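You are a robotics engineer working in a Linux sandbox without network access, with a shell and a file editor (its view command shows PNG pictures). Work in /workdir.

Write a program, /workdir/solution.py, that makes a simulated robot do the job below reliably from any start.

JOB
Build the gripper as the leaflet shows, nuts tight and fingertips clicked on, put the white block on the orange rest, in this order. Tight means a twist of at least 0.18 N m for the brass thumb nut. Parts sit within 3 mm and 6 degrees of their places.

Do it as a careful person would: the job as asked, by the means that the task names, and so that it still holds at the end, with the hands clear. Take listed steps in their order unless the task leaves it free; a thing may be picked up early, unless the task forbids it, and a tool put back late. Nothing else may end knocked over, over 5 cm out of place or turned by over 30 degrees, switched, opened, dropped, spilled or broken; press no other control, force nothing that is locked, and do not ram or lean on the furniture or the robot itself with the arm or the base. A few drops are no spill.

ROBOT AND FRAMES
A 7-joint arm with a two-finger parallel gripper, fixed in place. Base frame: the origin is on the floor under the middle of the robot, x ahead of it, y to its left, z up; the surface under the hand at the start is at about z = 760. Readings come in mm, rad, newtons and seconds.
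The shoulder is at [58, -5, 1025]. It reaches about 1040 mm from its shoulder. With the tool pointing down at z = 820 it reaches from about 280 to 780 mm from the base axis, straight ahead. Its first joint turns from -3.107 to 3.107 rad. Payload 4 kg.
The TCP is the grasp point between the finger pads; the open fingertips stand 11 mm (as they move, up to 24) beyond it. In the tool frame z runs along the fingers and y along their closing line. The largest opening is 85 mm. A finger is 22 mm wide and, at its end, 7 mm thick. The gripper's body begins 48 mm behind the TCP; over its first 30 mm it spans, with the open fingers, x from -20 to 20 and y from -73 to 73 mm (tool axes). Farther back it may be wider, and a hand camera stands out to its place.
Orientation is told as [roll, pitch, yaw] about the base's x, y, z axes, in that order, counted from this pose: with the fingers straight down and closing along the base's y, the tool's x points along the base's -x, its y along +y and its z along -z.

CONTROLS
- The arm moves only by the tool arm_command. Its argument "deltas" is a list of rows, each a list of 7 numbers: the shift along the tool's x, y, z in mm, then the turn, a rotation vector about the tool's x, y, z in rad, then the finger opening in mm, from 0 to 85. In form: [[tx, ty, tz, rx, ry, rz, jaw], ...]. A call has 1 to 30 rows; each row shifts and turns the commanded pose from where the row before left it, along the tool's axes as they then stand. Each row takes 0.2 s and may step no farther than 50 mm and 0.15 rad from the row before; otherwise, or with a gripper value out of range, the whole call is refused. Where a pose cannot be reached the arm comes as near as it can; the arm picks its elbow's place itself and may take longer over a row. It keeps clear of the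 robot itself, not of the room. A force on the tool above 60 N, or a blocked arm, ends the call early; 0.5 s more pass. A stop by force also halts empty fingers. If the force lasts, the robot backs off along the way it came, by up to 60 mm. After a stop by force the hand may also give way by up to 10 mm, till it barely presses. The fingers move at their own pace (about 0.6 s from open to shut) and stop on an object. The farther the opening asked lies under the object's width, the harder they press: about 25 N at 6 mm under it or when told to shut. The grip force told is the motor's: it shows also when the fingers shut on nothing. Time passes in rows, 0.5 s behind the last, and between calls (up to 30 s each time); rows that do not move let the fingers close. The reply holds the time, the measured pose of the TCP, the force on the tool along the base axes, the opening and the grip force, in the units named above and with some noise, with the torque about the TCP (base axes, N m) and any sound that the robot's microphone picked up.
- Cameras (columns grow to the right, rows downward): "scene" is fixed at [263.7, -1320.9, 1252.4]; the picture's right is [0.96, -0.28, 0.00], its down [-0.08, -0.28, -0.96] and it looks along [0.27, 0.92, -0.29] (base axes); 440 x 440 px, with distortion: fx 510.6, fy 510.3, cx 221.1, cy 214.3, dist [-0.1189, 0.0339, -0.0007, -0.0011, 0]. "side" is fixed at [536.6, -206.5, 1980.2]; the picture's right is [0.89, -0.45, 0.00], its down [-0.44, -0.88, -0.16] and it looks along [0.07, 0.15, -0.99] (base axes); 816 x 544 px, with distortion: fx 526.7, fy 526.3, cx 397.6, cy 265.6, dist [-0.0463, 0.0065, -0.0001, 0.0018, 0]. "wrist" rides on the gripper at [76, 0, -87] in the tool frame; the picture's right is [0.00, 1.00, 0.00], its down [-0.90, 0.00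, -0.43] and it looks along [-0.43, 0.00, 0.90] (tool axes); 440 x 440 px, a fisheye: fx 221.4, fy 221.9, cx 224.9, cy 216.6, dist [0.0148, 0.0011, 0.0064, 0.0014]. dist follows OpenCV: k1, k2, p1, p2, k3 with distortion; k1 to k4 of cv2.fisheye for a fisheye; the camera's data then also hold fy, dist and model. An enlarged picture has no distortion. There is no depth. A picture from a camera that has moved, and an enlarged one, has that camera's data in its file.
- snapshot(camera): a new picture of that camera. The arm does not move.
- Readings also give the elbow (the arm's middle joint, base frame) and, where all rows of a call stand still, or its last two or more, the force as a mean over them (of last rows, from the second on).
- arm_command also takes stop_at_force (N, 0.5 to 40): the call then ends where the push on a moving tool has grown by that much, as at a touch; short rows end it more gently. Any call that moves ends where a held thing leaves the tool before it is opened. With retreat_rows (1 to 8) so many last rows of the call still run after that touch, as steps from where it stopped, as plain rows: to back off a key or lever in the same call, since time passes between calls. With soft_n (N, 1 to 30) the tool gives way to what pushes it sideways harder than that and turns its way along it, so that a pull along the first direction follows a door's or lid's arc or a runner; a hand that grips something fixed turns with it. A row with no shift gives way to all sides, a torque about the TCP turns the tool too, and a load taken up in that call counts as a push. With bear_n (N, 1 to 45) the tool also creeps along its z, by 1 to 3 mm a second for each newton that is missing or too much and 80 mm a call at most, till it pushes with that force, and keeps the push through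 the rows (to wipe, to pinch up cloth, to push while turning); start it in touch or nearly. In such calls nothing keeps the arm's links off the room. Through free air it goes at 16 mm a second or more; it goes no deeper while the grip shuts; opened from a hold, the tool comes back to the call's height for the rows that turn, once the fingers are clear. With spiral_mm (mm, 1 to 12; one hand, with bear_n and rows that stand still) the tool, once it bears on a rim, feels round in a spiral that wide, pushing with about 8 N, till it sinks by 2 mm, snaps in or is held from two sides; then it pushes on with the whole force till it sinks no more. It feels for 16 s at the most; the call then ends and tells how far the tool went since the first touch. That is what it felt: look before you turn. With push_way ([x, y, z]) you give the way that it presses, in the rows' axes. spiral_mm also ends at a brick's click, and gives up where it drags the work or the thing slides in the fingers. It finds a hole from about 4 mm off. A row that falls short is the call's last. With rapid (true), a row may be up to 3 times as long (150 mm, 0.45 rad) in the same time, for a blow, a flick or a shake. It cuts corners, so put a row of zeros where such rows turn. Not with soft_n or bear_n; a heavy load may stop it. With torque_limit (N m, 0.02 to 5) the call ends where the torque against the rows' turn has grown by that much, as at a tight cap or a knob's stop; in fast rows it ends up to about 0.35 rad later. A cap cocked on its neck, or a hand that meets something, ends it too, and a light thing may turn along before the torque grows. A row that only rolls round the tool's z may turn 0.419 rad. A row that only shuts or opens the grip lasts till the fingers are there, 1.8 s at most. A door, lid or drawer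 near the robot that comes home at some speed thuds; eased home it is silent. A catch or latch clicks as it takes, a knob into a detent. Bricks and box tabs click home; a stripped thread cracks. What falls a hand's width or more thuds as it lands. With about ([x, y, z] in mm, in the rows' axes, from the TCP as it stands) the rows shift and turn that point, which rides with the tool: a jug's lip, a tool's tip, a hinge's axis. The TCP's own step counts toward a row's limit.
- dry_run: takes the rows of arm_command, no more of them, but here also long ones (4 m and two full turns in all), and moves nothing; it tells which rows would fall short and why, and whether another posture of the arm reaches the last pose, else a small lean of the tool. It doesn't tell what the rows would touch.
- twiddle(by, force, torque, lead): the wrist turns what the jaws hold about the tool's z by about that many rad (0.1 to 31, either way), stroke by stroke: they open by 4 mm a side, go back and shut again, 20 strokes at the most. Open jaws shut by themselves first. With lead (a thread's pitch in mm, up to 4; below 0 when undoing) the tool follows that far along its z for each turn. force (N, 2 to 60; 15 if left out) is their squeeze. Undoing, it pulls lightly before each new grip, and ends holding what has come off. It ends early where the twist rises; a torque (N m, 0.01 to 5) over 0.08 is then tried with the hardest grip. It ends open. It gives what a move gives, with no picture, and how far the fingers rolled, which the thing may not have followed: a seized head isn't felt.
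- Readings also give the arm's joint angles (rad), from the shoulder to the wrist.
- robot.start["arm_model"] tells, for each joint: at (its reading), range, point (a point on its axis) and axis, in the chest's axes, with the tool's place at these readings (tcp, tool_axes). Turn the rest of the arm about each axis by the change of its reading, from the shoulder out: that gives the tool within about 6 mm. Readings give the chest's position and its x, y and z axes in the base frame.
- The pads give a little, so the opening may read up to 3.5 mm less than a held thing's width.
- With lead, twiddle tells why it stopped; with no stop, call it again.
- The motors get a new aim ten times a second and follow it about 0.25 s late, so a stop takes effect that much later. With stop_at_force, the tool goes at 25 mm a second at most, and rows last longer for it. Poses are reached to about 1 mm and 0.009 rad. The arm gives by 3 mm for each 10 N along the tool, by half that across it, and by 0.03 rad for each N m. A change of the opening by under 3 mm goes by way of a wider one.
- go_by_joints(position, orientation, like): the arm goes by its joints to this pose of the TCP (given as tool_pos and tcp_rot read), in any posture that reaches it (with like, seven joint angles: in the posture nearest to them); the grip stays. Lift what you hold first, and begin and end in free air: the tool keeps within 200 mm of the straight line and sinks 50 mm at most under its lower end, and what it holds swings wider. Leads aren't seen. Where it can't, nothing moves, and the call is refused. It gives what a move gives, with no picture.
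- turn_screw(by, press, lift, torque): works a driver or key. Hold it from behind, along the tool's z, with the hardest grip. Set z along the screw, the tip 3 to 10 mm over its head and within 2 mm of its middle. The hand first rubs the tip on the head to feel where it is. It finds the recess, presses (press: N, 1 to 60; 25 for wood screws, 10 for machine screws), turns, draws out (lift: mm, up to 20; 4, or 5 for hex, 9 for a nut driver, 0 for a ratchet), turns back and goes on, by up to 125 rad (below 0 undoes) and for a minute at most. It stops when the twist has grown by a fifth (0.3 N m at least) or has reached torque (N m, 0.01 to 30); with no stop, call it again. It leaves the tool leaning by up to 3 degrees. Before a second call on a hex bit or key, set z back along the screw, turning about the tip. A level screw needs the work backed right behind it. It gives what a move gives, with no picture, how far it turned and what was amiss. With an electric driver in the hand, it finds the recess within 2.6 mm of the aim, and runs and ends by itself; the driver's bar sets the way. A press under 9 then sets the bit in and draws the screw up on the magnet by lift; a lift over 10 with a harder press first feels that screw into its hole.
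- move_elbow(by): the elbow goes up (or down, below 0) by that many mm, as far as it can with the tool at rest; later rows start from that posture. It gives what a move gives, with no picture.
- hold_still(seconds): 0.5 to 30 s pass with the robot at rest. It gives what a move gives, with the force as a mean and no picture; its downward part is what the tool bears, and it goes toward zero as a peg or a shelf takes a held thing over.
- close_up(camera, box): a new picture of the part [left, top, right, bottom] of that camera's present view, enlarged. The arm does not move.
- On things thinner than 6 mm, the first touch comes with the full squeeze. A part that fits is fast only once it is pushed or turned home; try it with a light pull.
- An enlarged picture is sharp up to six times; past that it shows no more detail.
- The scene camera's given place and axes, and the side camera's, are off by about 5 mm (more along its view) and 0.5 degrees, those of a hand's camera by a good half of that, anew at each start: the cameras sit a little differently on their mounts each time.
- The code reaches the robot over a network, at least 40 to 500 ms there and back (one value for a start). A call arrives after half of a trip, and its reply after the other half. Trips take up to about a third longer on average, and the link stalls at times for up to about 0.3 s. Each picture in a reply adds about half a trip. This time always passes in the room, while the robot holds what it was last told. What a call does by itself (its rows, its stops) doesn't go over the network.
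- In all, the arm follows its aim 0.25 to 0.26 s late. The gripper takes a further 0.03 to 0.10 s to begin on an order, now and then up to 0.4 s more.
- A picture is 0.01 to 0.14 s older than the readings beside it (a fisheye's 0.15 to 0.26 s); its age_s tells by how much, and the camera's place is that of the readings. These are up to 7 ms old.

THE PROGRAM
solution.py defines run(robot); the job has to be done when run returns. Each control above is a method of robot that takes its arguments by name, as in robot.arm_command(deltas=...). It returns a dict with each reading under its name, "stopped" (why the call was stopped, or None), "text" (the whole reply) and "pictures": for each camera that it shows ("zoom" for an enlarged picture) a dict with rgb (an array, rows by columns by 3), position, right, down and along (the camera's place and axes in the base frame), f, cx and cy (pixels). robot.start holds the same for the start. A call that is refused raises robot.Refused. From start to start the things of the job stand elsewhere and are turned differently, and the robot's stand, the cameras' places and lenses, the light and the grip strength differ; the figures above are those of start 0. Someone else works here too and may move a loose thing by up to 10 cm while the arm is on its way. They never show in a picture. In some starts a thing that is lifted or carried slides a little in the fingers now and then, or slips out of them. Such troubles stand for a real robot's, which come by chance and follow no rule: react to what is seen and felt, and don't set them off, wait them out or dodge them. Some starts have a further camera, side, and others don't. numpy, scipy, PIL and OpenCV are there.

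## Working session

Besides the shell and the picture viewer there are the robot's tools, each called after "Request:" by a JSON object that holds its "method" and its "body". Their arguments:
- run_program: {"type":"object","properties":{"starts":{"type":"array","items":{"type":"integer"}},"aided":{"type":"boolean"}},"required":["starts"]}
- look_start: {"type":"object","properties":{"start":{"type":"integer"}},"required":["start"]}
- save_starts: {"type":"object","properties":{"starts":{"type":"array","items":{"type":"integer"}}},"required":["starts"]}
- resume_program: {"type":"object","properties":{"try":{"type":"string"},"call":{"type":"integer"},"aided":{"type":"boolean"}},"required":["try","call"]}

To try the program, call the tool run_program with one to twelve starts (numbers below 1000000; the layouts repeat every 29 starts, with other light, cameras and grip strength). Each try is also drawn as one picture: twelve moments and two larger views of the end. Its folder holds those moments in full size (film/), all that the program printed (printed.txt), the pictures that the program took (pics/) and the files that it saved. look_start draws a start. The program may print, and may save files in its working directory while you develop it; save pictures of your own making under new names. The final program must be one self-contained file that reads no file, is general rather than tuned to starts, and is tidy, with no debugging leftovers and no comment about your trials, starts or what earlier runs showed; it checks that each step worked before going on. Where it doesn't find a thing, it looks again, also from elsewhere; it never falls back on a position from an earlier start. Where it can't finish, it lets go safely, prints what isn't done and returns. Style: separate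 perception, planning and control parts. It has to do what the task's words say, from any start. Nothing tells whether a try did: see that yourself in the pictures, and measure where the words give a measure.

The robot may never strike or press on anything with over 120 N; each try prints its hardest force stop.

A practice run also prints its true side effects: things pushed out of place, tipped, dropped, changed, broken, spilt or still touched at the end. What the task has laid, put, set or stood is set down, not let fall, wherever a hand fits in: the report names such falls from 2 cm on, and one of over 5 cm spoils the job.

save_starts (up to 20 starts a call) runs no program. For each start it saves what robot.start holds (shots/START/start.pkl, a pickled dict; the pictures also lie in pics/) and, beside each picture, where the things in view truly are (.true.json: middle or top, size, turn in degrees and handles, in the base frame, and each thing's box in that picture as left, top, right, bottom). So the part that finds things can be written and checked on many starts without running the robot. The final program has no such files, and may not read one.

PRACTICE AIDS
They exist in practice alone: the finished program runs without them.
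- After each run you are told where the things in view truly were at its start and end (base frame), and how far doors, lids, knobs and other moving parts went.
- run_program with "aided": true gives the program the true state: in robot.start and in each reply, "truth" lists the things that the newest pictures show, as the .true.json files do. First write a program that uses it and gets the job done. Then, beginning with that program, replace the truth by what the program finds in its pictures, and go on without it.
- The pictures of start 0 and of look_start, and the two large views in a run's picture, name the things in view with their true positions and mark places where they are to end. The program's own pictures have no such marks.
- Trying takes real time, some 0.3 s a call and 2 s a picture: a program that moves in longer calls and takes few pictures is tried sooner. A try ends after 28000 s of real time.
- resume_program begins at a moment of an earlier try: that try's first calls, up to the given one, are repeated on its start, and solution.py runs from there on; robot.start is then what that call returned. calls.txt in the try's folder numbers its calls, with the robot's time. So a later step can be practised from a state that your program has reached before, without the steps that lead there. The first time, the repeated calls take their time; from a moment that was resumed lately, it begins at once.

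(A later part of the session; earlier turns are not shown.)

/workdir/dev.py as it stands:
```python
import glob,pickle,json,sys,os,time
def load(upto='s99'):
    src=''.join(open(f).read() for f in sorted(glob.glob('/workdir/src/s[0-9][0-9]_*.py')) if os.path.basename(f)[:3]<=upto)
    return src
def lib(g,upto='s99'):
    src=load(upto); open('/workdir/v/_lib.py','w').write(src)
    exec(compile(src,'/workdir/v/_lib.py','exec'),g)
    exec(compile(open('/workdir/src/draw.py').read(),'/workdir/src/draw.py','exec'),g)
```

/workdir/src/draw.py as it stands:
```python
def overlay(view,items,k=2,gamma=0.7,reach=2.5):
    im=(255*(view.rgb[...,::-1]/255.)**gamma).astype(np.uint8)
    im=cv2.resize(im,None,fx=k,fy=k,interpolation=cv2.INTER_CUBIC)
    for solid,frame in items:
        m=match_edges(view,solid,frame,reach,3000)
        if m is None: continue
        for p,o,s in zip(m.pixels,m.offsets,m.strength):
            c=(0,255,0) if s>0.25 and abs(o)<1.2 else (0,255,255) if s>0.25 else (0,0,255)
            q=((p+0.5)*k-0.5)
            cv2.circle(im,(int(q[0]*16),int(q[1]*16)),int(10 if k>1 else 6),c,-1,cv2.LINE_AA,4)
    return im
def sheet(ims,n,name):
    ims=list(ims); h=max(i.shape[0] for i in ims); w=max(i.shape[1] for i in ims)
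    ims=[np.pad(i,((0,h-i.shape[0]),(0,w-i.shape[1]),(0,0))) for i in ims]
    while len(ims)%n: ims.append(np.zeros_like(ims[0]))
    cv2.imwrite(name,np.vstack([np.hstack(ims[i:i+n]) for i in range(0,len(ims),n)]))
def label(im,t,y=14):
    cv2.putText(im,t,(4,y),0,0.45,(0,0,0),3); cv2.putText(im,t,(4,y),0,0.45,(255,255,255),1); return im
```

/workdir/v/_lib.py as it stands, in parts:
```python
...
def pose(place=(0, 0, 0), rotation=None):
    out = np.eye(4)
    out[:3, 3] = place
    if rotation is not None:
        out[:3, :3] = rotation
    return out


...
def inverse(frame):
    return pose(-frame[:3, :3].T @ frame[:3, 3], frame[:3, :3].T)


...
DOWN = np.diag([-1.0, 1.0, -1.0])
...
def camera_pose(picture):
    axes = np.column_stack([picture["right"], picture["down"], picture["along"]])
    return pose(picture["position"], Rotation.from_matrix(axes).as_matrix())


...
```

View /workdir/v/leaf.png

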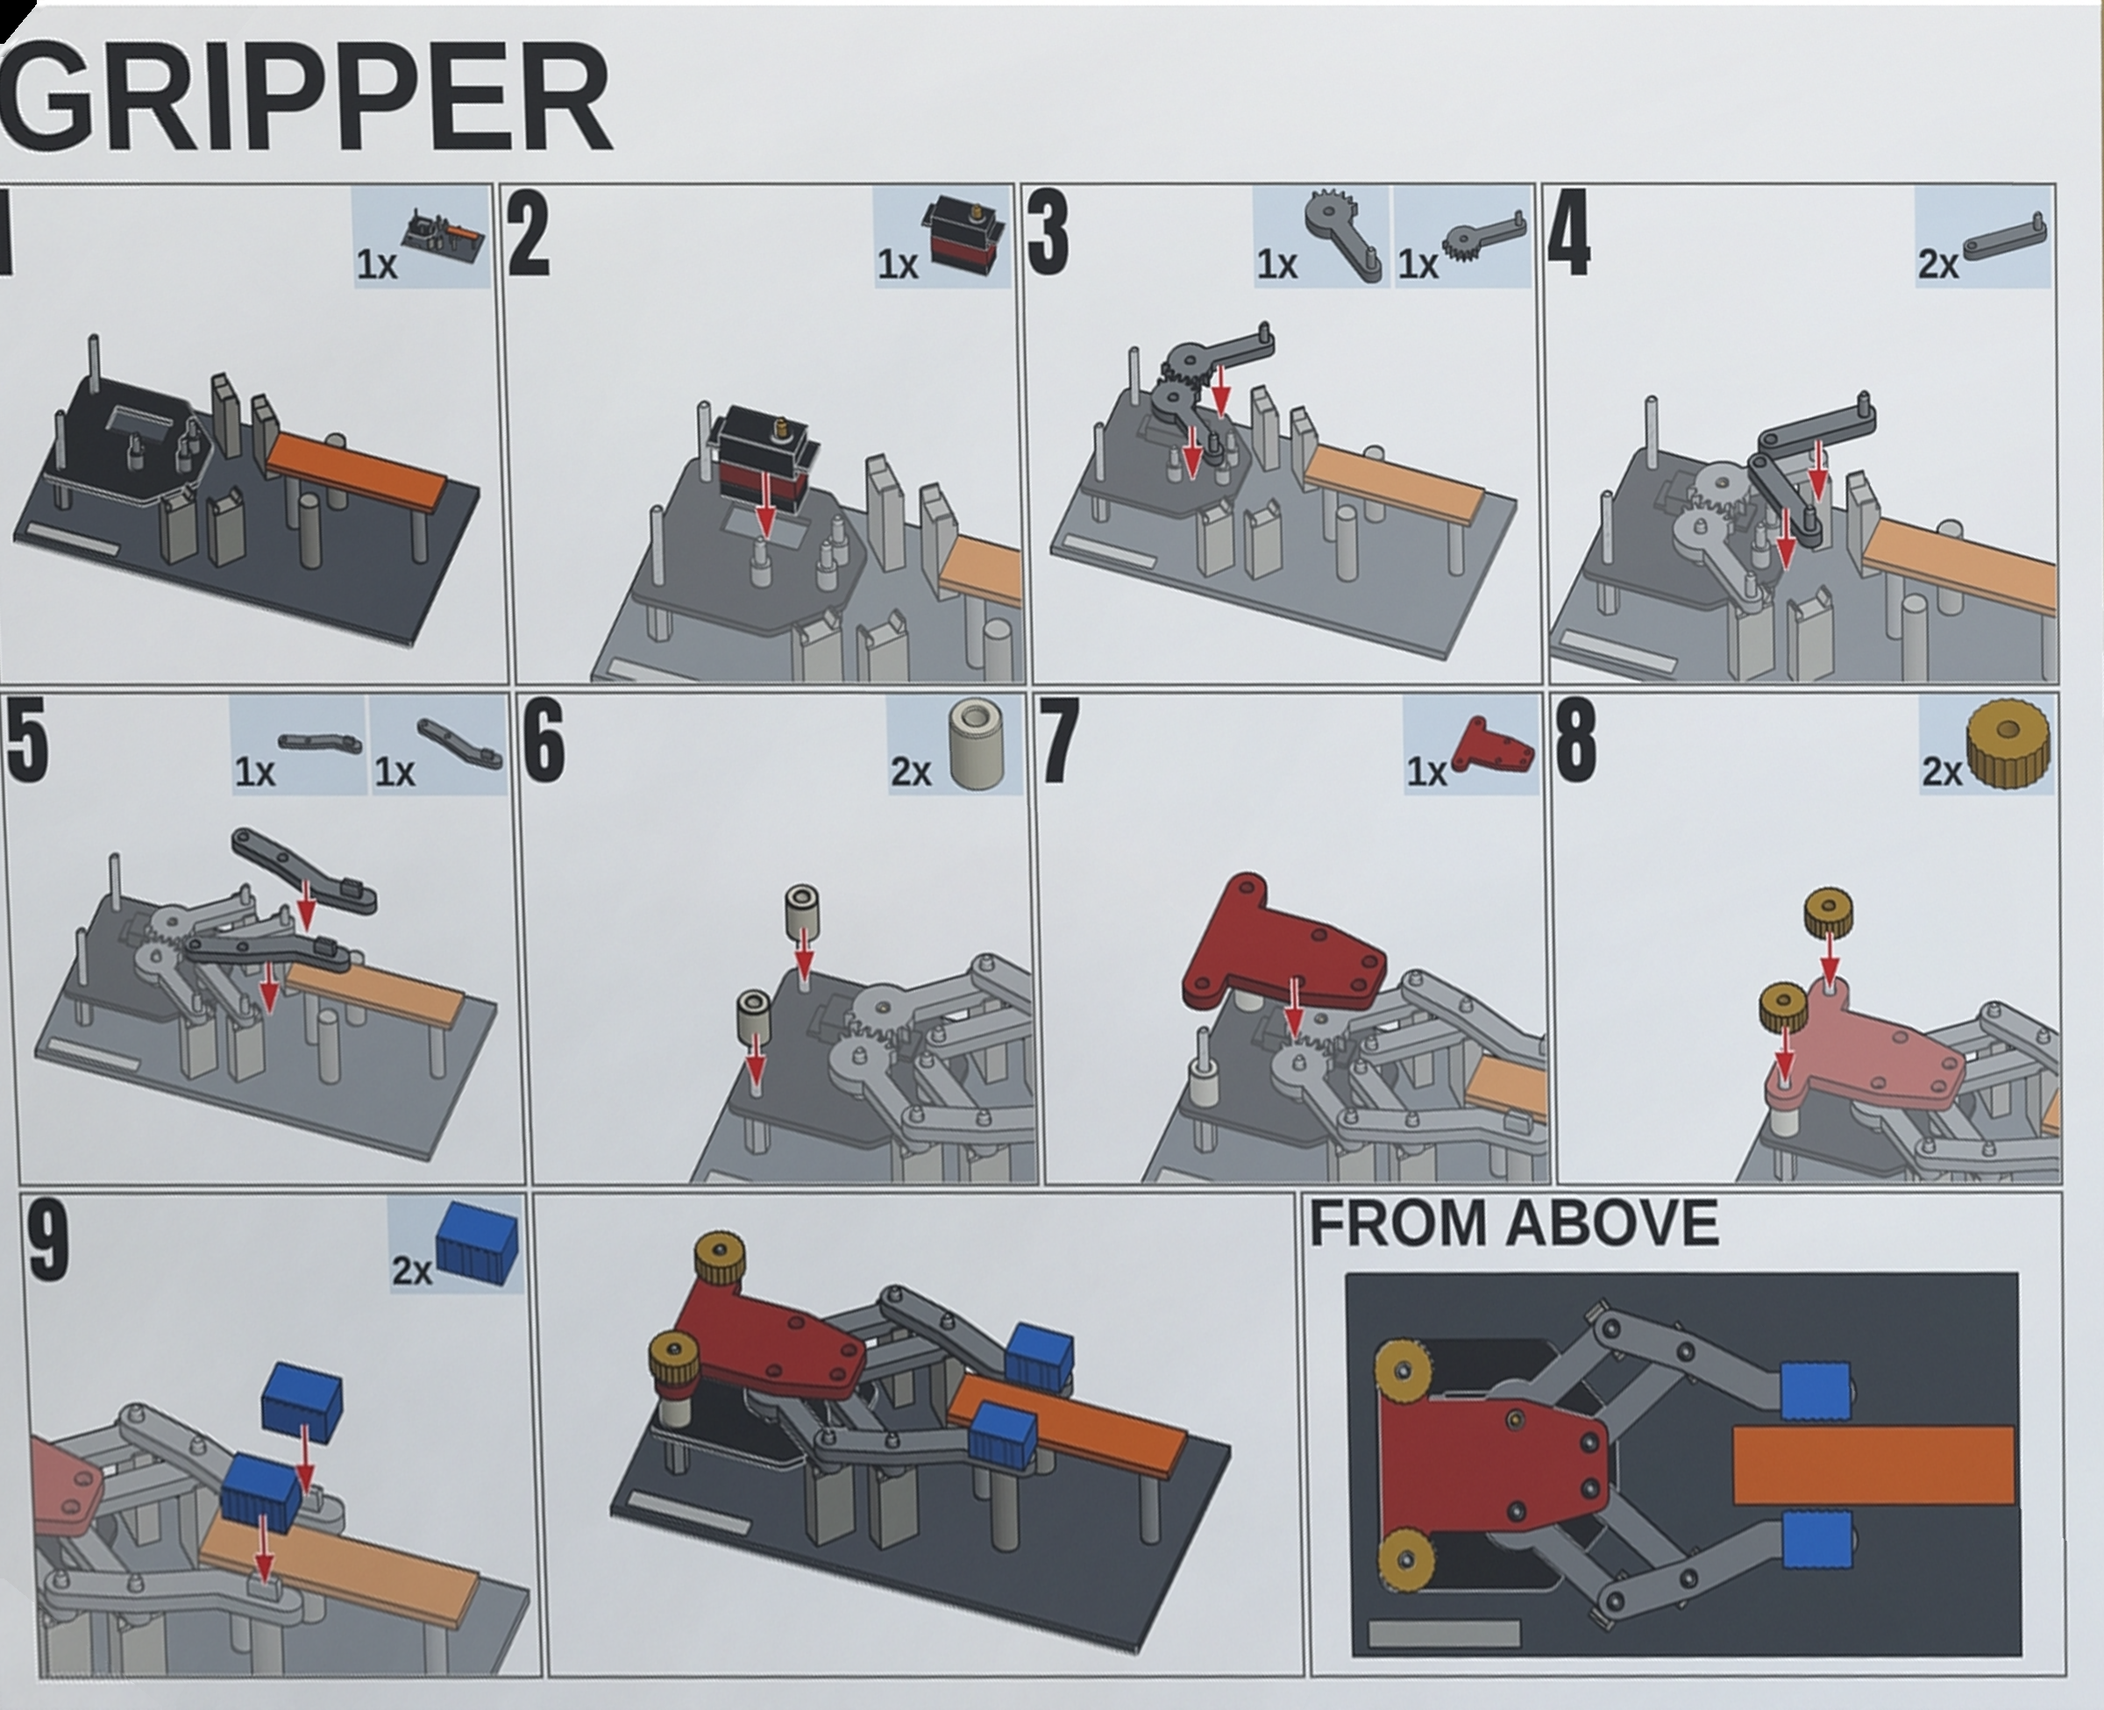

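```bash
cd /workdir && cat src/base.py && cat solution.py && ls v runs/* start0/pics shots/0 shots/0/pics
```

```text
import numpy as np, cv2, pickle, time, os
from scipy.spatial.transform import Rotation as Rot
R0=np.diag([-1.,1.,-1.])
def rpy2R(rpy): return Rot.from_euler('xyz',rpy).as_matrix()@R0
def R2rpy(R): return Rot.from_matrix(R@R0).as_euler('xyz')
def rz(a): return Rot.from_rotvec([0,0,a]).as_matrix()
def ry(a): return Rot.from_rotvec([0,a,0]).as_matrix()
def rx(a): return Rot.from_rotvec([a,0,0]).as_matrix()
def down(yaw): return rz(yaw)@R0
CAMP=np.array([76.,0,-86]); CAMZ=np.array([-0.4291,0,0.9032])
class Arm:
    def __init__(s,robot):
        s.r=robot; s.last=robot.start; s.p=np.array(s.last['tool_pos'],float); s.R=rpy2R(s.last['tcp_rot']); s.jaw=85.
    def rows(s,p,R,jaw=None,step=45,astep=0.14):
        if jaw is not None: s.jaw=jaw
        rv=Rot.from_matrix(s.R.T@R).as_rotvec()
        n=int(max(1,np.ceil(np.linalg.norm(p-s.p)/step),np.ceil(np.linalg.norm(rv)/astep)))
        out=[]; Rc=s.R.copy(); d=(p-s.p)/n
        for i in range(n):
            out.append([*(Rc.T@d),*(rv/n),s.jaw]); Rc=Rc@Rot.from_rotvec(rv/n).as_matrix()
        s.p=np.array(p,float); s.R=R.copy()
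        return [[float(x) for x in r] for r in out]
    def run(s,rows,**k):
        for i in range(0,len(rows),30):
            s.last=s.r.arm_command(deltas=rows[i:i+30],**k)
            if s.last['stopped']: print('STOP',s.last['text'][:400]); break
        p,R=s.pose()
        if np.linalg.norm(p-s.p)>4 or Rot.from_matrix(R.T@s.R).magnitude()>0.03 or s.last['stopped']:
            print('resync',p-s.p,s.last['text'][:100], [k for k in s.last]); s.p,s.R=p,R
        return s.last
    def go(s,p,R,jaw=None,step=45,**k):
        return s.run(s.rows(np.array(p,float),R,jaw,step),**k)
    def pose(s): return np.array(s.last['tool_pos'],float),rpy2R(s.last['tcp_rot'])
def look_pose(target,R,dist):
    return np.array(target,float)-R@(CAMP+CAMZ*dist)
def project(pic,P):
    P=np.atleast_2d(P)-pic['position']
    x,y,z=P@pic['right'],P@pic['down'],P@pic['along']
    if pic.get('model')=='fisheye':
        r=np.hypot(x,y); th=np.arctan2(r,z); k=pic['dist']
        td=th*(1+k[0]*th**2+k[1]*th**4+k[2]*th**6+k[3]*th**8); sc=td/np.maximum(r,1e-9)
        return np.c_[pic['cx']+pic['f']*x*sc,pic['cy']+pic['fy']*y*sc]
    x=x/z;y=y/z
    if pic.get('model')=='radial':
        k=pic['dist']; r2=x*x+y*y; g=1+k[0]*r2+k[1]*r2*r2+k[4]*r2**3
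        x,y=x*g+2*k[2]*x*y+k[3]*(r2+2*x*x),y*g+k[2]*(r2+2*y*y)+2*k[3]*x*y
    return np.c_[pic['cx']+pic['f']*x,pic['cy']+pic.get('fy',pic['f'])*y]
def az(p): return np.arctan2(p[1]+5,p[0]-58)
def wrap(a): return (a+np.pi)%(2*np.pi)-np.pi
def yaw_of(R): return np.arctan2(-R[0,1],R[1,1])
def travel(a,p,R,jaw=None):
    """go with the yaw wound so that joint 7 stays in range"""
    p=np.array(p,float)
    j7=a.last['joint angles'][6]
    y0=yaw_of(a.R); y1=yaw_of(R)
    rel0=wrap(y0-az(a.p)-np.pi); rel0+=2*np.pi*np.round((j7-rel0)/(2*np.pi))
    rel1=wrap(y1-az(p)-np.pi)
    dy=rel1-rel0+wrap(az(p)-az(a.p))
    T0=rz(-y0)@a.R; T1=rz(-y1)@R; rv=Rot.from_matrix(T0.T@T1).as_rotvec()
    p0=a.p.copy()
    n=int(max(1,np.ceil(np.linalg.norm(p-p0)/45),np.ceil((abs(dy)+np.linalg.norm(rv))/0.14)))
    rows=[]
    r0,r1=np.hypot(p0[0]-58,p0[1]+5),np.hypot(p[0]-58,p[1]+5)
    for i in range(1,n+1):
        t=i/n; A=az(p0)+t*wrap(az(p)-az(p0)); r=r0+t*(r1-r0)
        q=np.array([58+r*np.cos(A),-5+r*np.sin(A),p0[2]+t*(p[2]-p0[2])])
        rows+=a.rows(q,rz(y0+t*dy)@T0@Rot.from_rotvec(rv*t).as_matrix(),jaw,49,0.149)
    rows.append([0,0,0,0,0,0,a.jaw])
    return a.run(rows)
def wristcam(a):
    w=a.r.start['pictures']['wrist']; p0=np.array(a.r.start['tool_pos']); Rs=rpy2R(a.r.start['tcp_rot'])
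    p,R=a.pose(); M=R@Rs.T
    return dict(w,position=p+M@(w['position']-p0),right=M@w['right'],down=M@w['down'],along=M@w['along'])
SHOTS=[]
def shoot(a,c,rad,tag):
    w=wristcam(a); uv=project(w,c)[0]; d=np.linalg.norm(c-w['position']); h=max(30,w['f']*np.arctan(rad/d))
    box=[int(max(0,uv[0]-h)),int(max(0,uv[1]-h)),int(min(440,uv[0]+h)),int(min(440,uv[1]+h))]
    r=a.r.close_up(camera='wrist',box=box)
    z=dict(r['pictures']['zoom']); z.update(tag=tag,tool_pos=a.last['tool_pos'],tcp_rot=a.last['tcp_rot'],truth=r.get('truth'),joints=a.last['joint angles'],cmd=(a.p.copy(),a.R.copy()),width=a.last['width'])
    SHOTS.append(z); return z
def dump(): pickle.dump(SHOTS,open('shots.pkl','wb'))
def truth_all(robot):
    t=robot.start['truth']; print(str(t)[:300]); return t
import numpy as np, cv2, pickle, time, os
from scipy.spatial.transform import Rotation as Rot
R0=np.diag([-1.,1.,-1.])
def rpy2R(rpy): return Rot.from_euler('xyz',rpy).as_matrix()@R0
def R2rpy(R): return Rot.from_matrix(R@R0).as_euler('xyz')
def rz(a): return Rot.from_rotvec([0,0,a]).as_matrix()
def ry(a): return Rot.from_rotvec([0,a,0]).as_matrix()
def rx(a): return Rot.from_rotvec([a,0,0]).as_matrix()
def down(yaw): return rz(yaw)@R0
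CAMP=np.array([76.,0,-86]); CAMZ=np.array([-0.4291,0,0.9032])
class Arm:
    def __init__(s,robot):
        s.r=robot; s.last=robot.start; s.p=np.array(s.last['tool_pos'],float); s.R=rpy2R(s.last['tcp_rot']); s.jaw=85.
    def rows(s,p,R,jaw=None,step=45,astep=0.14):
        if jaw is not None: s.jaw=jaw
        rv=Rot.from_matrix(s.R.T@R).as_rotvec()
        n=int(max(1,np.ceil(np.linalg.norm(p-s.p)/step),np.ceil(np.linalg.norm(rv)/astep)))
        out=[]; Rc=s.R.copy(); d=(p-s.p)/n
        for i in range(n):
            out.append([*(Rc.T@d),*(rv/n),s.jaw]); Rc=Rc@Rot.from_rotvec(rv/n).as_matrix()
        s.p=np.array(p,float); s.R=R.copy()
        return [[float(x) for x in r] for r in out]
    def run(s,rows,**k):
        for i in range(0,len(rows),30):
            s.last=s.r.arm_command(deltas=rows[i:i+30],**k)
            if s.last['stopped']: print('STOP',s.last['text'][:400]); break
        p,R=s.pose()
        if np.linalg.norm(p-s.p)>4 or Rot.from_matrix(R.T@s.R).magnitude()>0.03 or s.last['stopped']:
            print('resync',p-s.p,s.last['text'][:100], [k for k in s.last]); s.p,s.R=p,R
        return s.last
    def go(s,p,R,jaw=None,step=45,**k):
        return s.run(s.rows(np.array(p,float),R,jaw,step),**k)
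    def pose(s): return np.array(s.last['tool_pos'],float),rpy2R(s.last['tcp_rot'])
def look_pose(target,R,dist):
    return np.array(target,float)-R@(CAMP+CAMZ*dist)
def project(pic,P):
    P=np.atleast_2d(P)-pic['position']
    x,y,z=P@pic['right'],P@pic['down'],P@pic['along']
    if pic.get('model')=='fisheye':
        r=np.hypot(x,y); th=np.arctan2(r,z); k=pic['dist']
        td=th*(1+k[0]*th**2+k[1]*th**4+k[2]*th**6+k[3]*th**8); sc=td/np.maximum(r,1e-9)
        return np.c_[pic['cx']+pic['f']*x*sc,pic['cy']+pic['fy']*y*sc]
    x=x/z;y=y/z
    if pic.get('model')=='radial':
        k=pic['dist']; r2=x*x+y*y; g=1+k[0]*r2+k[1]*r2*r2+k[4]*r2**3
        x,y=x*g+2*k[2]*x*y+k[3]*(r2+2*x*x),y*g+k[2]*(r2+2*y*y)+2*k[3]*x*y
    return np.c_[pic['cx']+pic['f']*x,pic['cy']+pic.get('fy',pic['f'])*y]
def az(p): return np.arctan2(p[1]+5,p[0]-58)
def wrap(a): return (a+np.pi)%(2*np.pi)-np.pi
def yaw_of(R): return np.arctan2(-R[0,1],R[1,1])
def travel(a,p,R,jaw=None):
    """go with the yaw wound so that joint 7 stays in range"""
    p=np.array(p,float)
    j7=a.last['joint angles'][6]
    y0=yaw_of(a.R); y1=yaw_of(R)
    rel0=wrap(y0-az(a.p)-np.pi); rel0+=2*np.pi*np.round((j7-rel0)/(2*np.pi))
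    rel1=wrap(y1-az(p)-np.pi)
    dy=rel1-rel0+wrap(az(p)-az(a.p))
    T0=rz(-y0)@a.R; T1=rz(-y1)@R; rv=Rot.from_matrix(T0.T@T1).as_rotvec()
    p0=a.p.copy()
    n=int(max(1,np.ceil(np.linalg.norm(p-p0)/45),np.ceil((abs(dy)+np.linalg.norm(rv))/0.14)))
    rows=[]
    r0,r1=np.hypot(p0[0]-58,p0[1]+5),np.hypot(p[0]-58,p[1]+5)
    for i in range(1,n+1):
        t=i/n; A=az(p0)+t*wrap(az(p)-az(p0)); r=r0+t*(r1-r0)
        q=np.array([58+r*np.cos(A),-5+r*np.sin(A),p0[2]+t*(p[2]-p0[2])])
        rows+=a.rows(q,rz(y0+t*dy)@T0@Rot.from_rotvec(rv*t).as_matrix(),jaw,49,0.149)
    rows.append([0,0,0,0,0,0,a.jaw])
    return a.run(rows)
def wristcam(a):
    w=a.r.start['pictures']['wrist']; p0=np.array(a.r.start['tool_pos']); Rs=rpy2R(a.r.start['tcp_rot'])
    p,R=a.pose(); M=R@Rs.T
    return dict(w,position=p+M@(w['position']-p0),right=M@w['right'],down=M@w['down'],along=M@w['along'])
SHOTS=[]
def shoot(a,c,rad,tag):
    w=wristcam(a); uv=project(w,c)[0]; d=np.linalg.norm(c-w['position']); h=max(30,w['f']*np.arctan(rad/d))
    box=[int(max(0,uv[0]-h)),int(max(0,uv[1]-h)),int(min(440,uv[0]+h)),int(min(440,uv[1]+h))]
    r=a.r.close_up(camera='wrist',box=box)
    z=dict(r['pictures']['zoom']); z.update(tag=tag,tool_pos=a.last['tool_pos'],tcp_rot=a.last['tcp_rot'],truth=r.get('truth'),joints=a.last['joint angles'],cmd=(a.p.copy(),a.R.copy()),width=a.last['width'])
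    SHOTS.append(z); return z
def dump(): pickle.dump(SHOTS,open('shots.pkl','wb'))
def truth_all(robot):
    t=robot.start['truth']; print(str(t)[:300]); return t
def run(robot):
    a=Arm(robot); T=robot.start['truth']; sc=robot.start['pictures']['scene']
    def side(tag,h=58,dz=85):
        p,R=a.pose(); uv=project(sc,p-R[:,2]*dz)[0]
        r=robot.close_up(camera='scene',box=[int(uv[0]-h),int(max(0,uv[1]-h)),int(uv[0]+h),int(uv[1]+h)])
        z=dict(r['pictures']['zoom']); z.update(tag=tag,tool_pos=a.last['tool_pos'],tcp_rot=a.last['tcp_rot'],width=a.last['width']); SHOTS.append(z)
    p=np.array([420,-330,930.]); d=p-sc['position']; h=np.arctan2(d[1],d[0])
    travel(a,p,down(h-np.pi/2)); robot.hold_still(seconds=1); side('xz',70,110)
    travel(a,p,down(h))
    for w in (85,55,30,14,0):
        a.run([[0,0,0,0,0,0,w]]); a.jaw=w; a.last=robot.hold_still(seconds=0.5); print(w,a.last['width']); side('yz',40,45)
        r=robot.close_up(camera='wrist',box=[110,170,340,400]); z=dict(r['pictures']['zoom']); z.update(tag='w',tool_pos=a.last['tool_pos'],tcp_rot=a.last['tcp_rot'],width=a.last['width']); SHOTS.append(z)
    side('yz',70,110)
    dump()
    q=np.array([450,-200,810.])
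    for w in (0,14,30,55,85):
        a.jaw=w; travel(a,q,down(0.5),w); a.last=robot.hold_still(seconds=0.5)
        r=robot.arm_command(deltas=[[0,0,1.5,0,0,0,w]]*30,stop_at_force=3); print(w,r['text'])
        r=robot.hold_still(seconds=0.6); print(r['tool_pos'],r['contact_force'],r['width']); a.last=r; a.p,a.R=a.pose()
        for i in range(2):
            r=robot.arm_command(deltas=[[0,0,1.5,0,0,0,w]]+[[0,0,0,0,0,0,w]]*3); print(r['tool_pos'],r['contact_force'],r['width']); a.last=r; a.p,a.R=a.pose()
runs/003_start0:
calls.txt
film
film.png
pics
printed.txt
solution.py

runs/004_start0:
calls.txt
film
film.png
pics
printed.txt
solution.py

runs/005_start27:
calls.txt
film
film.png
pics
printed.txt
shots.pkl
solution.py

runs/006_start27:
calls.txt
film
film.png
pics
printed.txt
shots.pkl
solution.py

runs/007_start0:
film
film.png
pics
printed.txt
solution.py

runs/008_start0:
calls.txt
film
film.png
pics
printed.txt
shots.pkl
solution.py

shots/0:
pics
start.pkl

shots/0/pics:
000_scene.json
000_scene.png
000_scene.true.json
000_side.json
000_side.png
000_side.true.json
000_wrist.json
000_wrist.png
000_wrist.true.json

start0/pics:
000_scene.json
000_scene.png
000_side.json
000_side.png
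000_wrist.json
000_wrist.png

v:
_lib.py
a.png
b.png
ba.py
c27.npy
fj.py
fj2.py
fp.py
g.py
jig.pkl
jig2.pkl
jr.py
lay.py
leaf.png
leaf1.png
leaf2.png
leaf3.png
leaf4.png
leaf5.png
leaf6.png
p0.png
p1.png
p2.png
p3.png
p4.png
p5.png
p6.png
pfit.py
rect.py
side0.png
side1.png
st.py
t1.py
```

View /workdir/start0/pics/000_side.png

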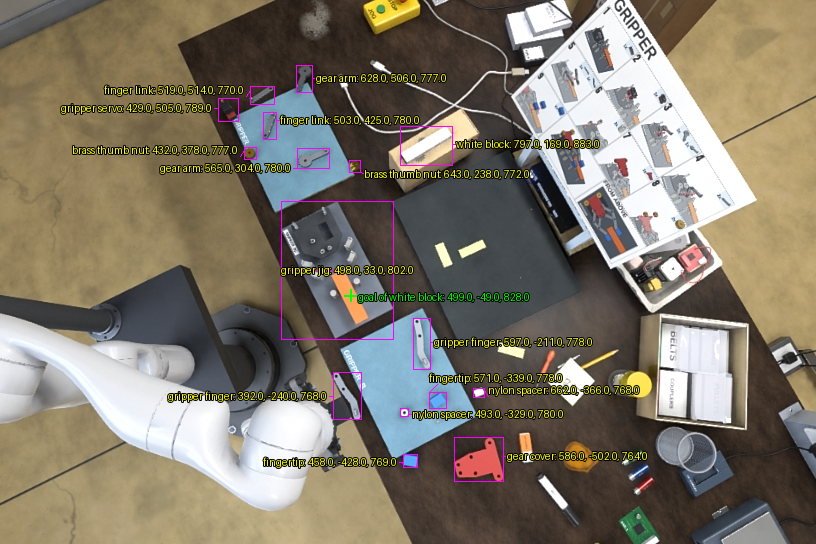

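```bash
cd /workdir && cat > v/t2.py <<'E'
import dev,pickle,json,glob; dev.lib(globals())
np.set_printoptions(precision=2,suppress=True,linewidth=200)
for s in range(29):
    st=pickle.load(open(f'shots/{s}/start.pkl','rb'))
    if s==0: print(st.keys()); print(st['arm_model'])
    T=pose(st['tool_pos'],Rotation.from_euler('xyz',st['tcp_rot']).as_matrix()@DOWN)
    C=inverse(T)@camera_pose(st['pictures']['wrist'])
    am=st['arm_model']
    j=am['joints'] if 'joints' in am else am
    print(s,st['tool_pos'],st['tcp_rot'],st['chest position'],C[:3,3],C[:3,2],list(st['pictures']),np.array(j[0]['point']),np.array(j[1]['point']))
E
PYTHONPATH=. python v/t2.py; cat v/st.py | head -30
```

```text
import cv2,json,numpy as np
ref=json.load(open('runs/003_start0/pics/001_zoom.json'))
K=lambda d:np.array([[d['f'],0,d['cx']],[0,d['f'],d['cy']],[0,0,1.]])
src=np.float32([[404,-6],[666,404],[371,538],[177,201]])
W,H=2400,1950
Hm=cv2.getPerspectiveTransform(src,np.float32([[0,0],[W,0],[W,H],[0,H]]))
out=np.zeros((H,W,3),np.uint8)
for f in ['runs/003_start0/pics/001_zoom']+[f'runs/003_start0/pics/00{i}_zoom' for i in (2,3,4,5)]+[f'runs/004_start0/pics/00{i}_zoom' for i in range(2,8)]:
    d=json.load(open(f+'.json')); im=cv2.imread(f+'.png')
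    M=Hm@K(ref)@np.linalg.inv(K(d))
    w=cv2.warpPerspective(im,M,(W,H),flags=cv2.INTER_CUBIC); m=cv2.warpPerspective(np.full(im.shape[:2],255,np.uint8),M,(W,H))
    m=cv2.erode(m,np.ones((9,9)))
    out[m>254]=w[m>254]
cv2.imwrite('v/leaf.png',out)
cv2.imwrite('v/leaf1.png',out[200:850,:1300]);cv2.imwrite('v/leaf2.png',out[200:850,1150:])
cv2.imwrite('v/leaf3.png',out[750:1400,:1300]);cv2.imwrite('v/leaf4.png',out[750:1400,1150:])
cv2.imwrite('v/leaf5.png',out[1300:,:1300]);cv2.imwrite('v/leaf6.png',out[1300:,1150:])Traceback (most recent call last):
  File "/workdir/v/t2.py", line 1, in <module>
    import dev,pickle,json,glob; dev.lib(globals())
                                 ~~~~~~~^^^^^^^^^^^
  File "/workdir/dev.py", line 7, in lib
    exec(compile(src,'/workdir/v/_lib.py','exec'),g)
    ~~~~^^^^^^^^^^^^^^^^^^^^^^^^^^^^^^^^^^^^^^^^^^^^
  File "/workdir/v/_lib.py", line 11, in <module>
    import cv2
ModuleNotFoundError: No module named 'cv2'
```

```bash
cd /workdir && echo $PYTHONPATH; cat > py <<'E'
#!/bin/bash
cd /workdir; PYTHONPATH=/workdir:$PYTHONPATH exec python "$@"
E
chmod +x py; ./py v/t2.py
```

```text
dict_keys(['stopped', 'text', 'clock', 'tool_pos', 'tcp_rot', 'contact_force', 'torque', 'width', 'grip_force', 'joint angles', 'elbow', 'chest position', 'chest axes', 'pictures', 'arm_model'])
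{'at': [-0.29479, 0.22131, 0.46094, 1.37654, -0.09774, 1.56608, -2.39564], 'range': [[-3.05433, 3.05433], [-2.19911, 2.19911], [-3.05433, 3.05433], [0.03491, 2.53073], [-3.05433, 3.05433], [-2.04204, 2.04204], [-3.05433, 3.05433]], 'point': [[60.0, 0.0, -128.4], [58.4, -5.1, 0.0], [100.8, -24.7, 205.3], [149.3, -33.4, 409.9], [306.6, -170.3, 408.3], [384.5, -242.0, 407.8], [384.6, -241.9, 240.4]], 'axis': [[0.0, 0.0, 1.0], [0.2905, 0.9569, 0.0], [-0.21, 0.0637, -0.9756], [0.6754, 0.731, -0.0976], [-0.7342, 0.6789, 0.0046], [0.6789, 0.7342, 0.0], [-0.0001, 0.0001, 1.0]], 'slides': [False, False, False, False, False, False, False], 'tcp': [384.6, -241.9, 98.3], 'tool_axes': [[-1.0, 0.0003, -0.0001], [0.0003, 1.0, -0.0001], [0.0001, -0.0001, -1.0]]}Traceback (most recent call last):
  File "/workdir/v/t2.py", line 10, in <module>
    print(s,st['tool_pos'],st['tcp_rot'],st['chest position'],C[:3,3],C[:3,2],list(st['pictures']),np.array(j[0]['point']),np.array(j[1]['point']))
                                                                                                            ~^^^
KeyError: 0
```

```bash
cd /workdir && sed -i "s/np.array(j\[0\]\['point'\]),np.array(j\[1\]\['point'\])/np.array(j['point'][:2]).ravel()/; s/if s==0: .*/pass/" v/t2.py && ./py v/t2.py
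```

```text
0 [384.4, -241.7, 1123.1] [0.0, 0.0, 0.0] [-0.1, -0.1, 1024.9] [ 75.8  -0.2 -85.4] [-0.43 -0.    0.9 ] ['scene', 'wrist', 'side'] [  60.     0.  -128.4   58.4   -5.1    0. ]
1 [443.1, -122.7, 1088.9] [0.0, 0.0, 0.0] [0.1, 0.1, 1024.7] [ 76.8  -0.2 -85.4] [-0.43 -0.    0.9 ] ['scene', 'wrist', 'side'] [  60.     0.  -128.4   59.8   -5.4    0. ]
2 [459.6, 15.3, 1038.3] [0.0, 0.0, -0.002] [0.0, -0.1, 1024.9] [ 76.1   -0.55 -85.6 ] [-0.43  0.    0.9 ] ['scene', 'wrist', 'side'] [  60.     0.  -128.4   56.1   -3.7    0. ]
3 [482.9, 111.8, 1033.6] [0.0, 0.0, 0.0] [-0.2, -0.0, 1024.8] [ 75.7  -0.5 -85.3] [-0.43 -0.    0.9 ] ['scene', 'wrist', 'side'] [  60.     0.  -128.4   57.8   -4.9    0. ]
4 [434.6, 267.9, 1067.8] [0.0, 0.0, 0.0] [-0.2, 0.0, 1024.7] [ 75.7  -0.3 -85. ] [-0.43 -0.    0.9 ] ['scene', 'wrist', 'side'] [  60.     0.  -128.4   62.4   -4.8    0. ]
5 [501.0, -210.4, 1018.6] [0.0, 0.0, 0.0] [-0.0, 0.0, 1024.8] [ 76.8  -0.5 -85.4] [-0.43  0.    0.9 ] ['scene', 'wrist', 'side'] [  60.     0.  -128.4   59.7   -5.4    0. ]
6 [450.0, -39.0, 1060.9] [0.0, -0.002, -0.002] [0.1, -0.0, 1024.9] [ 76.53   0.65 -84.75] [-0.43  0.    0.9 ] ['scene', 'wrist', 'side'] [  60.     0.  -128.4   64.7    2.6    0. ]
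7 [343.5, 275.1, 1106.7] [0.0, 0.0, 0.0] [0.2, -0.0, 1024.9] [ 76.   -0.2 -85.3] [-0.43  0.    0.9 ] ['scene', 'wrist', 'side'] [  60.     0.  -128.4   63.3   -4.3    0. ]
8 [440.5, 132.3, 1110.4] [0.0, 0.0, 0.0] [-0.1, -0.1, 1024.9] [ 76.   -0.4 -85.4] [-0.43  0.    0.9 ] ['scene', 'wrist', 'side'] [  60.     0.  -128.4   59.1   -5.3    0. ]
9 [301.5, 347.2, 1087.0] [0.0, 0.0, 0.0] [0.1, 0.1, 1024.7] [ 76.1   0.6 -84.8] [-0.43  0.    0.9 ] ['scene', 'wrist', 'side'] [  60.     0.  -128.4   64.4   -3.1    0. ]
10 [354.3, 300.9, 1019.2] [0.0, 0.0, 0.0] [0.2, 0.0, 1024.9] [ 75.6  -0.4 -85. ] [-0.43  0.    0.9 ] ['scene', 'wrist', 'side'] [  60.     0.  -128.4   63.9   -3.7    0. ]
11 [497.2, 26.5, 1025.0] [0.0, 0.0, 0.0] [-0.0, -0.1, 1024.8] [ 77.1  -0.1 -85.2] [-0.43 -0.    0.9 ] ['scene', 'wrist', 'side'] [  60.     0.  -128.4   56.8   -4.3    0. ]
12 [440.1, -132.8, 1045.3] [0.0, 0.0, 0.0] [0.1, -0.0, 1024.7] [ 76.8   0.2 -85.3] [-0.43  0.    0.9 ] ['scene', 'wrist', 'side'] [  60.     0.  -128.4   60.5   -5.3    0. ]
13 [414.5, -199.1, 1112.3] [0.0, 0.0, 0.0] [0.0, 0.1, 1024.8] [ 75.9   0.5 -84.9] [-0.43 -0.    0.9 ] ['scene', 'wrist', 'side'] [  60.     0.  -128.4   59.    -5.3    0. ]
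14 [435.6, -146.8, 1119.7] [0.0, 0.0, -0.002] [0.2, -0.0, 1024.7] [ 76.6    0.45 -84.7 ] [-0.43  0.    0.9 ] ['scene', 'wrist', 'side'] [  60.     0.  -128.4   60.3   -5.4    0. ]
15 [396.8, 232.2, 1117.1] [0.0, 0.0, 0.0] [0.0, -0.0, 1024.7] [ 76.2   0.2 -85.6] [-0.43  0.    0.9 ] ['scene', 'wrist', 'side'] [  60.     0.  -128.4   62.2   -4.9    0. ]
16 [457.4, -49.8, 1052.6] [0.0, -0.002, -0.002] [-0.0, -0.1, 1024.9] [ 75.93  -0.35 -85.55] [-0.43  0.    0.9 ] ['scene', 'wrist', 'side'] [  60.     0.  -128.4   64.6    2.7    0. ]
17 [421.1, 184.6, 1062.4] [0.0, 0.0, 0.0] [-0.0, -0.1, 1024.7] [ 76.7   0.5 -85.2] [-0.43  0.    0.9 ] ['scene', 'wrist', 'side'] [  60.     0.  -128.4   60.1   -5.4    0. ]
18 [336.4, 282.9, 1031.3] [0.0, 0.0, 0.0] [0.0, 0.0, 1024.8] [ 76.8  -0.1 -85.7] [-0.43  0.    0.9 ] ['scene', 'wrist', 'side'] [  60.     0.  -128.4   63.8   -3.8    0. ]
19 [459.8, 11.2, 1113.0] [0.0, 0.0, 0.0] [0.2, 0.0, 1024.9] [ 75.8  -0.3 -85.1] [-0.43 -0.    0.9 ] ['scene', 'wrist', 'side'] [  60.     0.  -128.4   56.1   -3.7    0. ]
20 [442.8, 35.7, 1119.5] [0.0, 0.0, 0.0] [-0.0, 0.1, 1024.9] [ 76.6  -0.4 -85. ] [-0.43  0.    0.9 ] ['scene', 'wrist', 'side'] [  60.     0.  -128.4   56.3   -3.9    0. ]
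21 [358.4, 320.0, 1063.8] [0.0, 0.0, 0.0] [-0.1, 0.0, 1024.9] [ 75.7  -0.1 -85.2] [-0.43 -0.    0.9 ] ['scene', 'wrist', 'side'] [  60.     0.  -128.4   64.    -3.6    0. ]
22 [168.5, 424.6, 1098.3] [0.0, 0.0, 0.0] [0.0, -0.0, 1024.8] [ 76.8  -0.4 -85.2] [-0.43 -0.    0.9 ] ['scene', 'wrist', 'side'] [  60.     0.  -128.4   65.2   -1.3    0. ]
23 [518.8, -131.3, 1013.7] [0.0, 0.0, 0.0] [-0.1, -0.2, 1024.6] [ 76.9   0.6 -85.4] [-0.43 -0.    0.9 ] ['scene', 'wrist', 'side'] [  60.     0.  -128.4   61.1   -5.3    0. ]
24 [238.0, 393.6, 1049.1] [0.0, 0.0, 0.0] [0.2, -0.0, 1024.9] [ 75.8  -0.7 -84.9] [-0.43  0.    0.9 ] ['scene', 'wrist', 'side'] [  60.     0.  -128.4   64.9   -2.2    0. ]
25 [454.2, 71.4, 1117.8] [0.0, 0.0, 0.0] [0.0, 0.1, 1024.7] [ 76.6  -0.1 -85.1] [-0.43 -0.    0.9 ] ['scene', 'wrist', 'side'] [  60.     0.  -128.4   57.1   -4.6    0. ]
26 [433.6, 152.9, 1094.8] [0.0, 0.0, 0.0] [0.1, -0.0, 1024.8] [ 75.9  -0.4 -85.2] [-0.43  0.    0.9 ] ['scene', 'wrist', 'side'] [  60.     0.  -128.4   58.1   -5.     0. ]
27 [234.3, 395.5, 1082.4] [0.0, 0.0, 0.0] [-0.1, 0.2, 1024.9] [ 75.7  -0.3 -85.8] [-0.43 -0.    0.9 ] ['scene', 'wrist', 'side'] [  60.     0.  -128.4   64.8   -2.4    0. ]
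28 [435.7, 146.6, 1080.8] [0.0, 0.0, 0.0] [-0.2, -0.1, 1024.7] [ 76.6   0.2 -85.6] [-0.43  0.    0.9 ] ['scene', 'wrist', 'side'] [  60.     0.  -128.4   58.    -5.     0. ]
```

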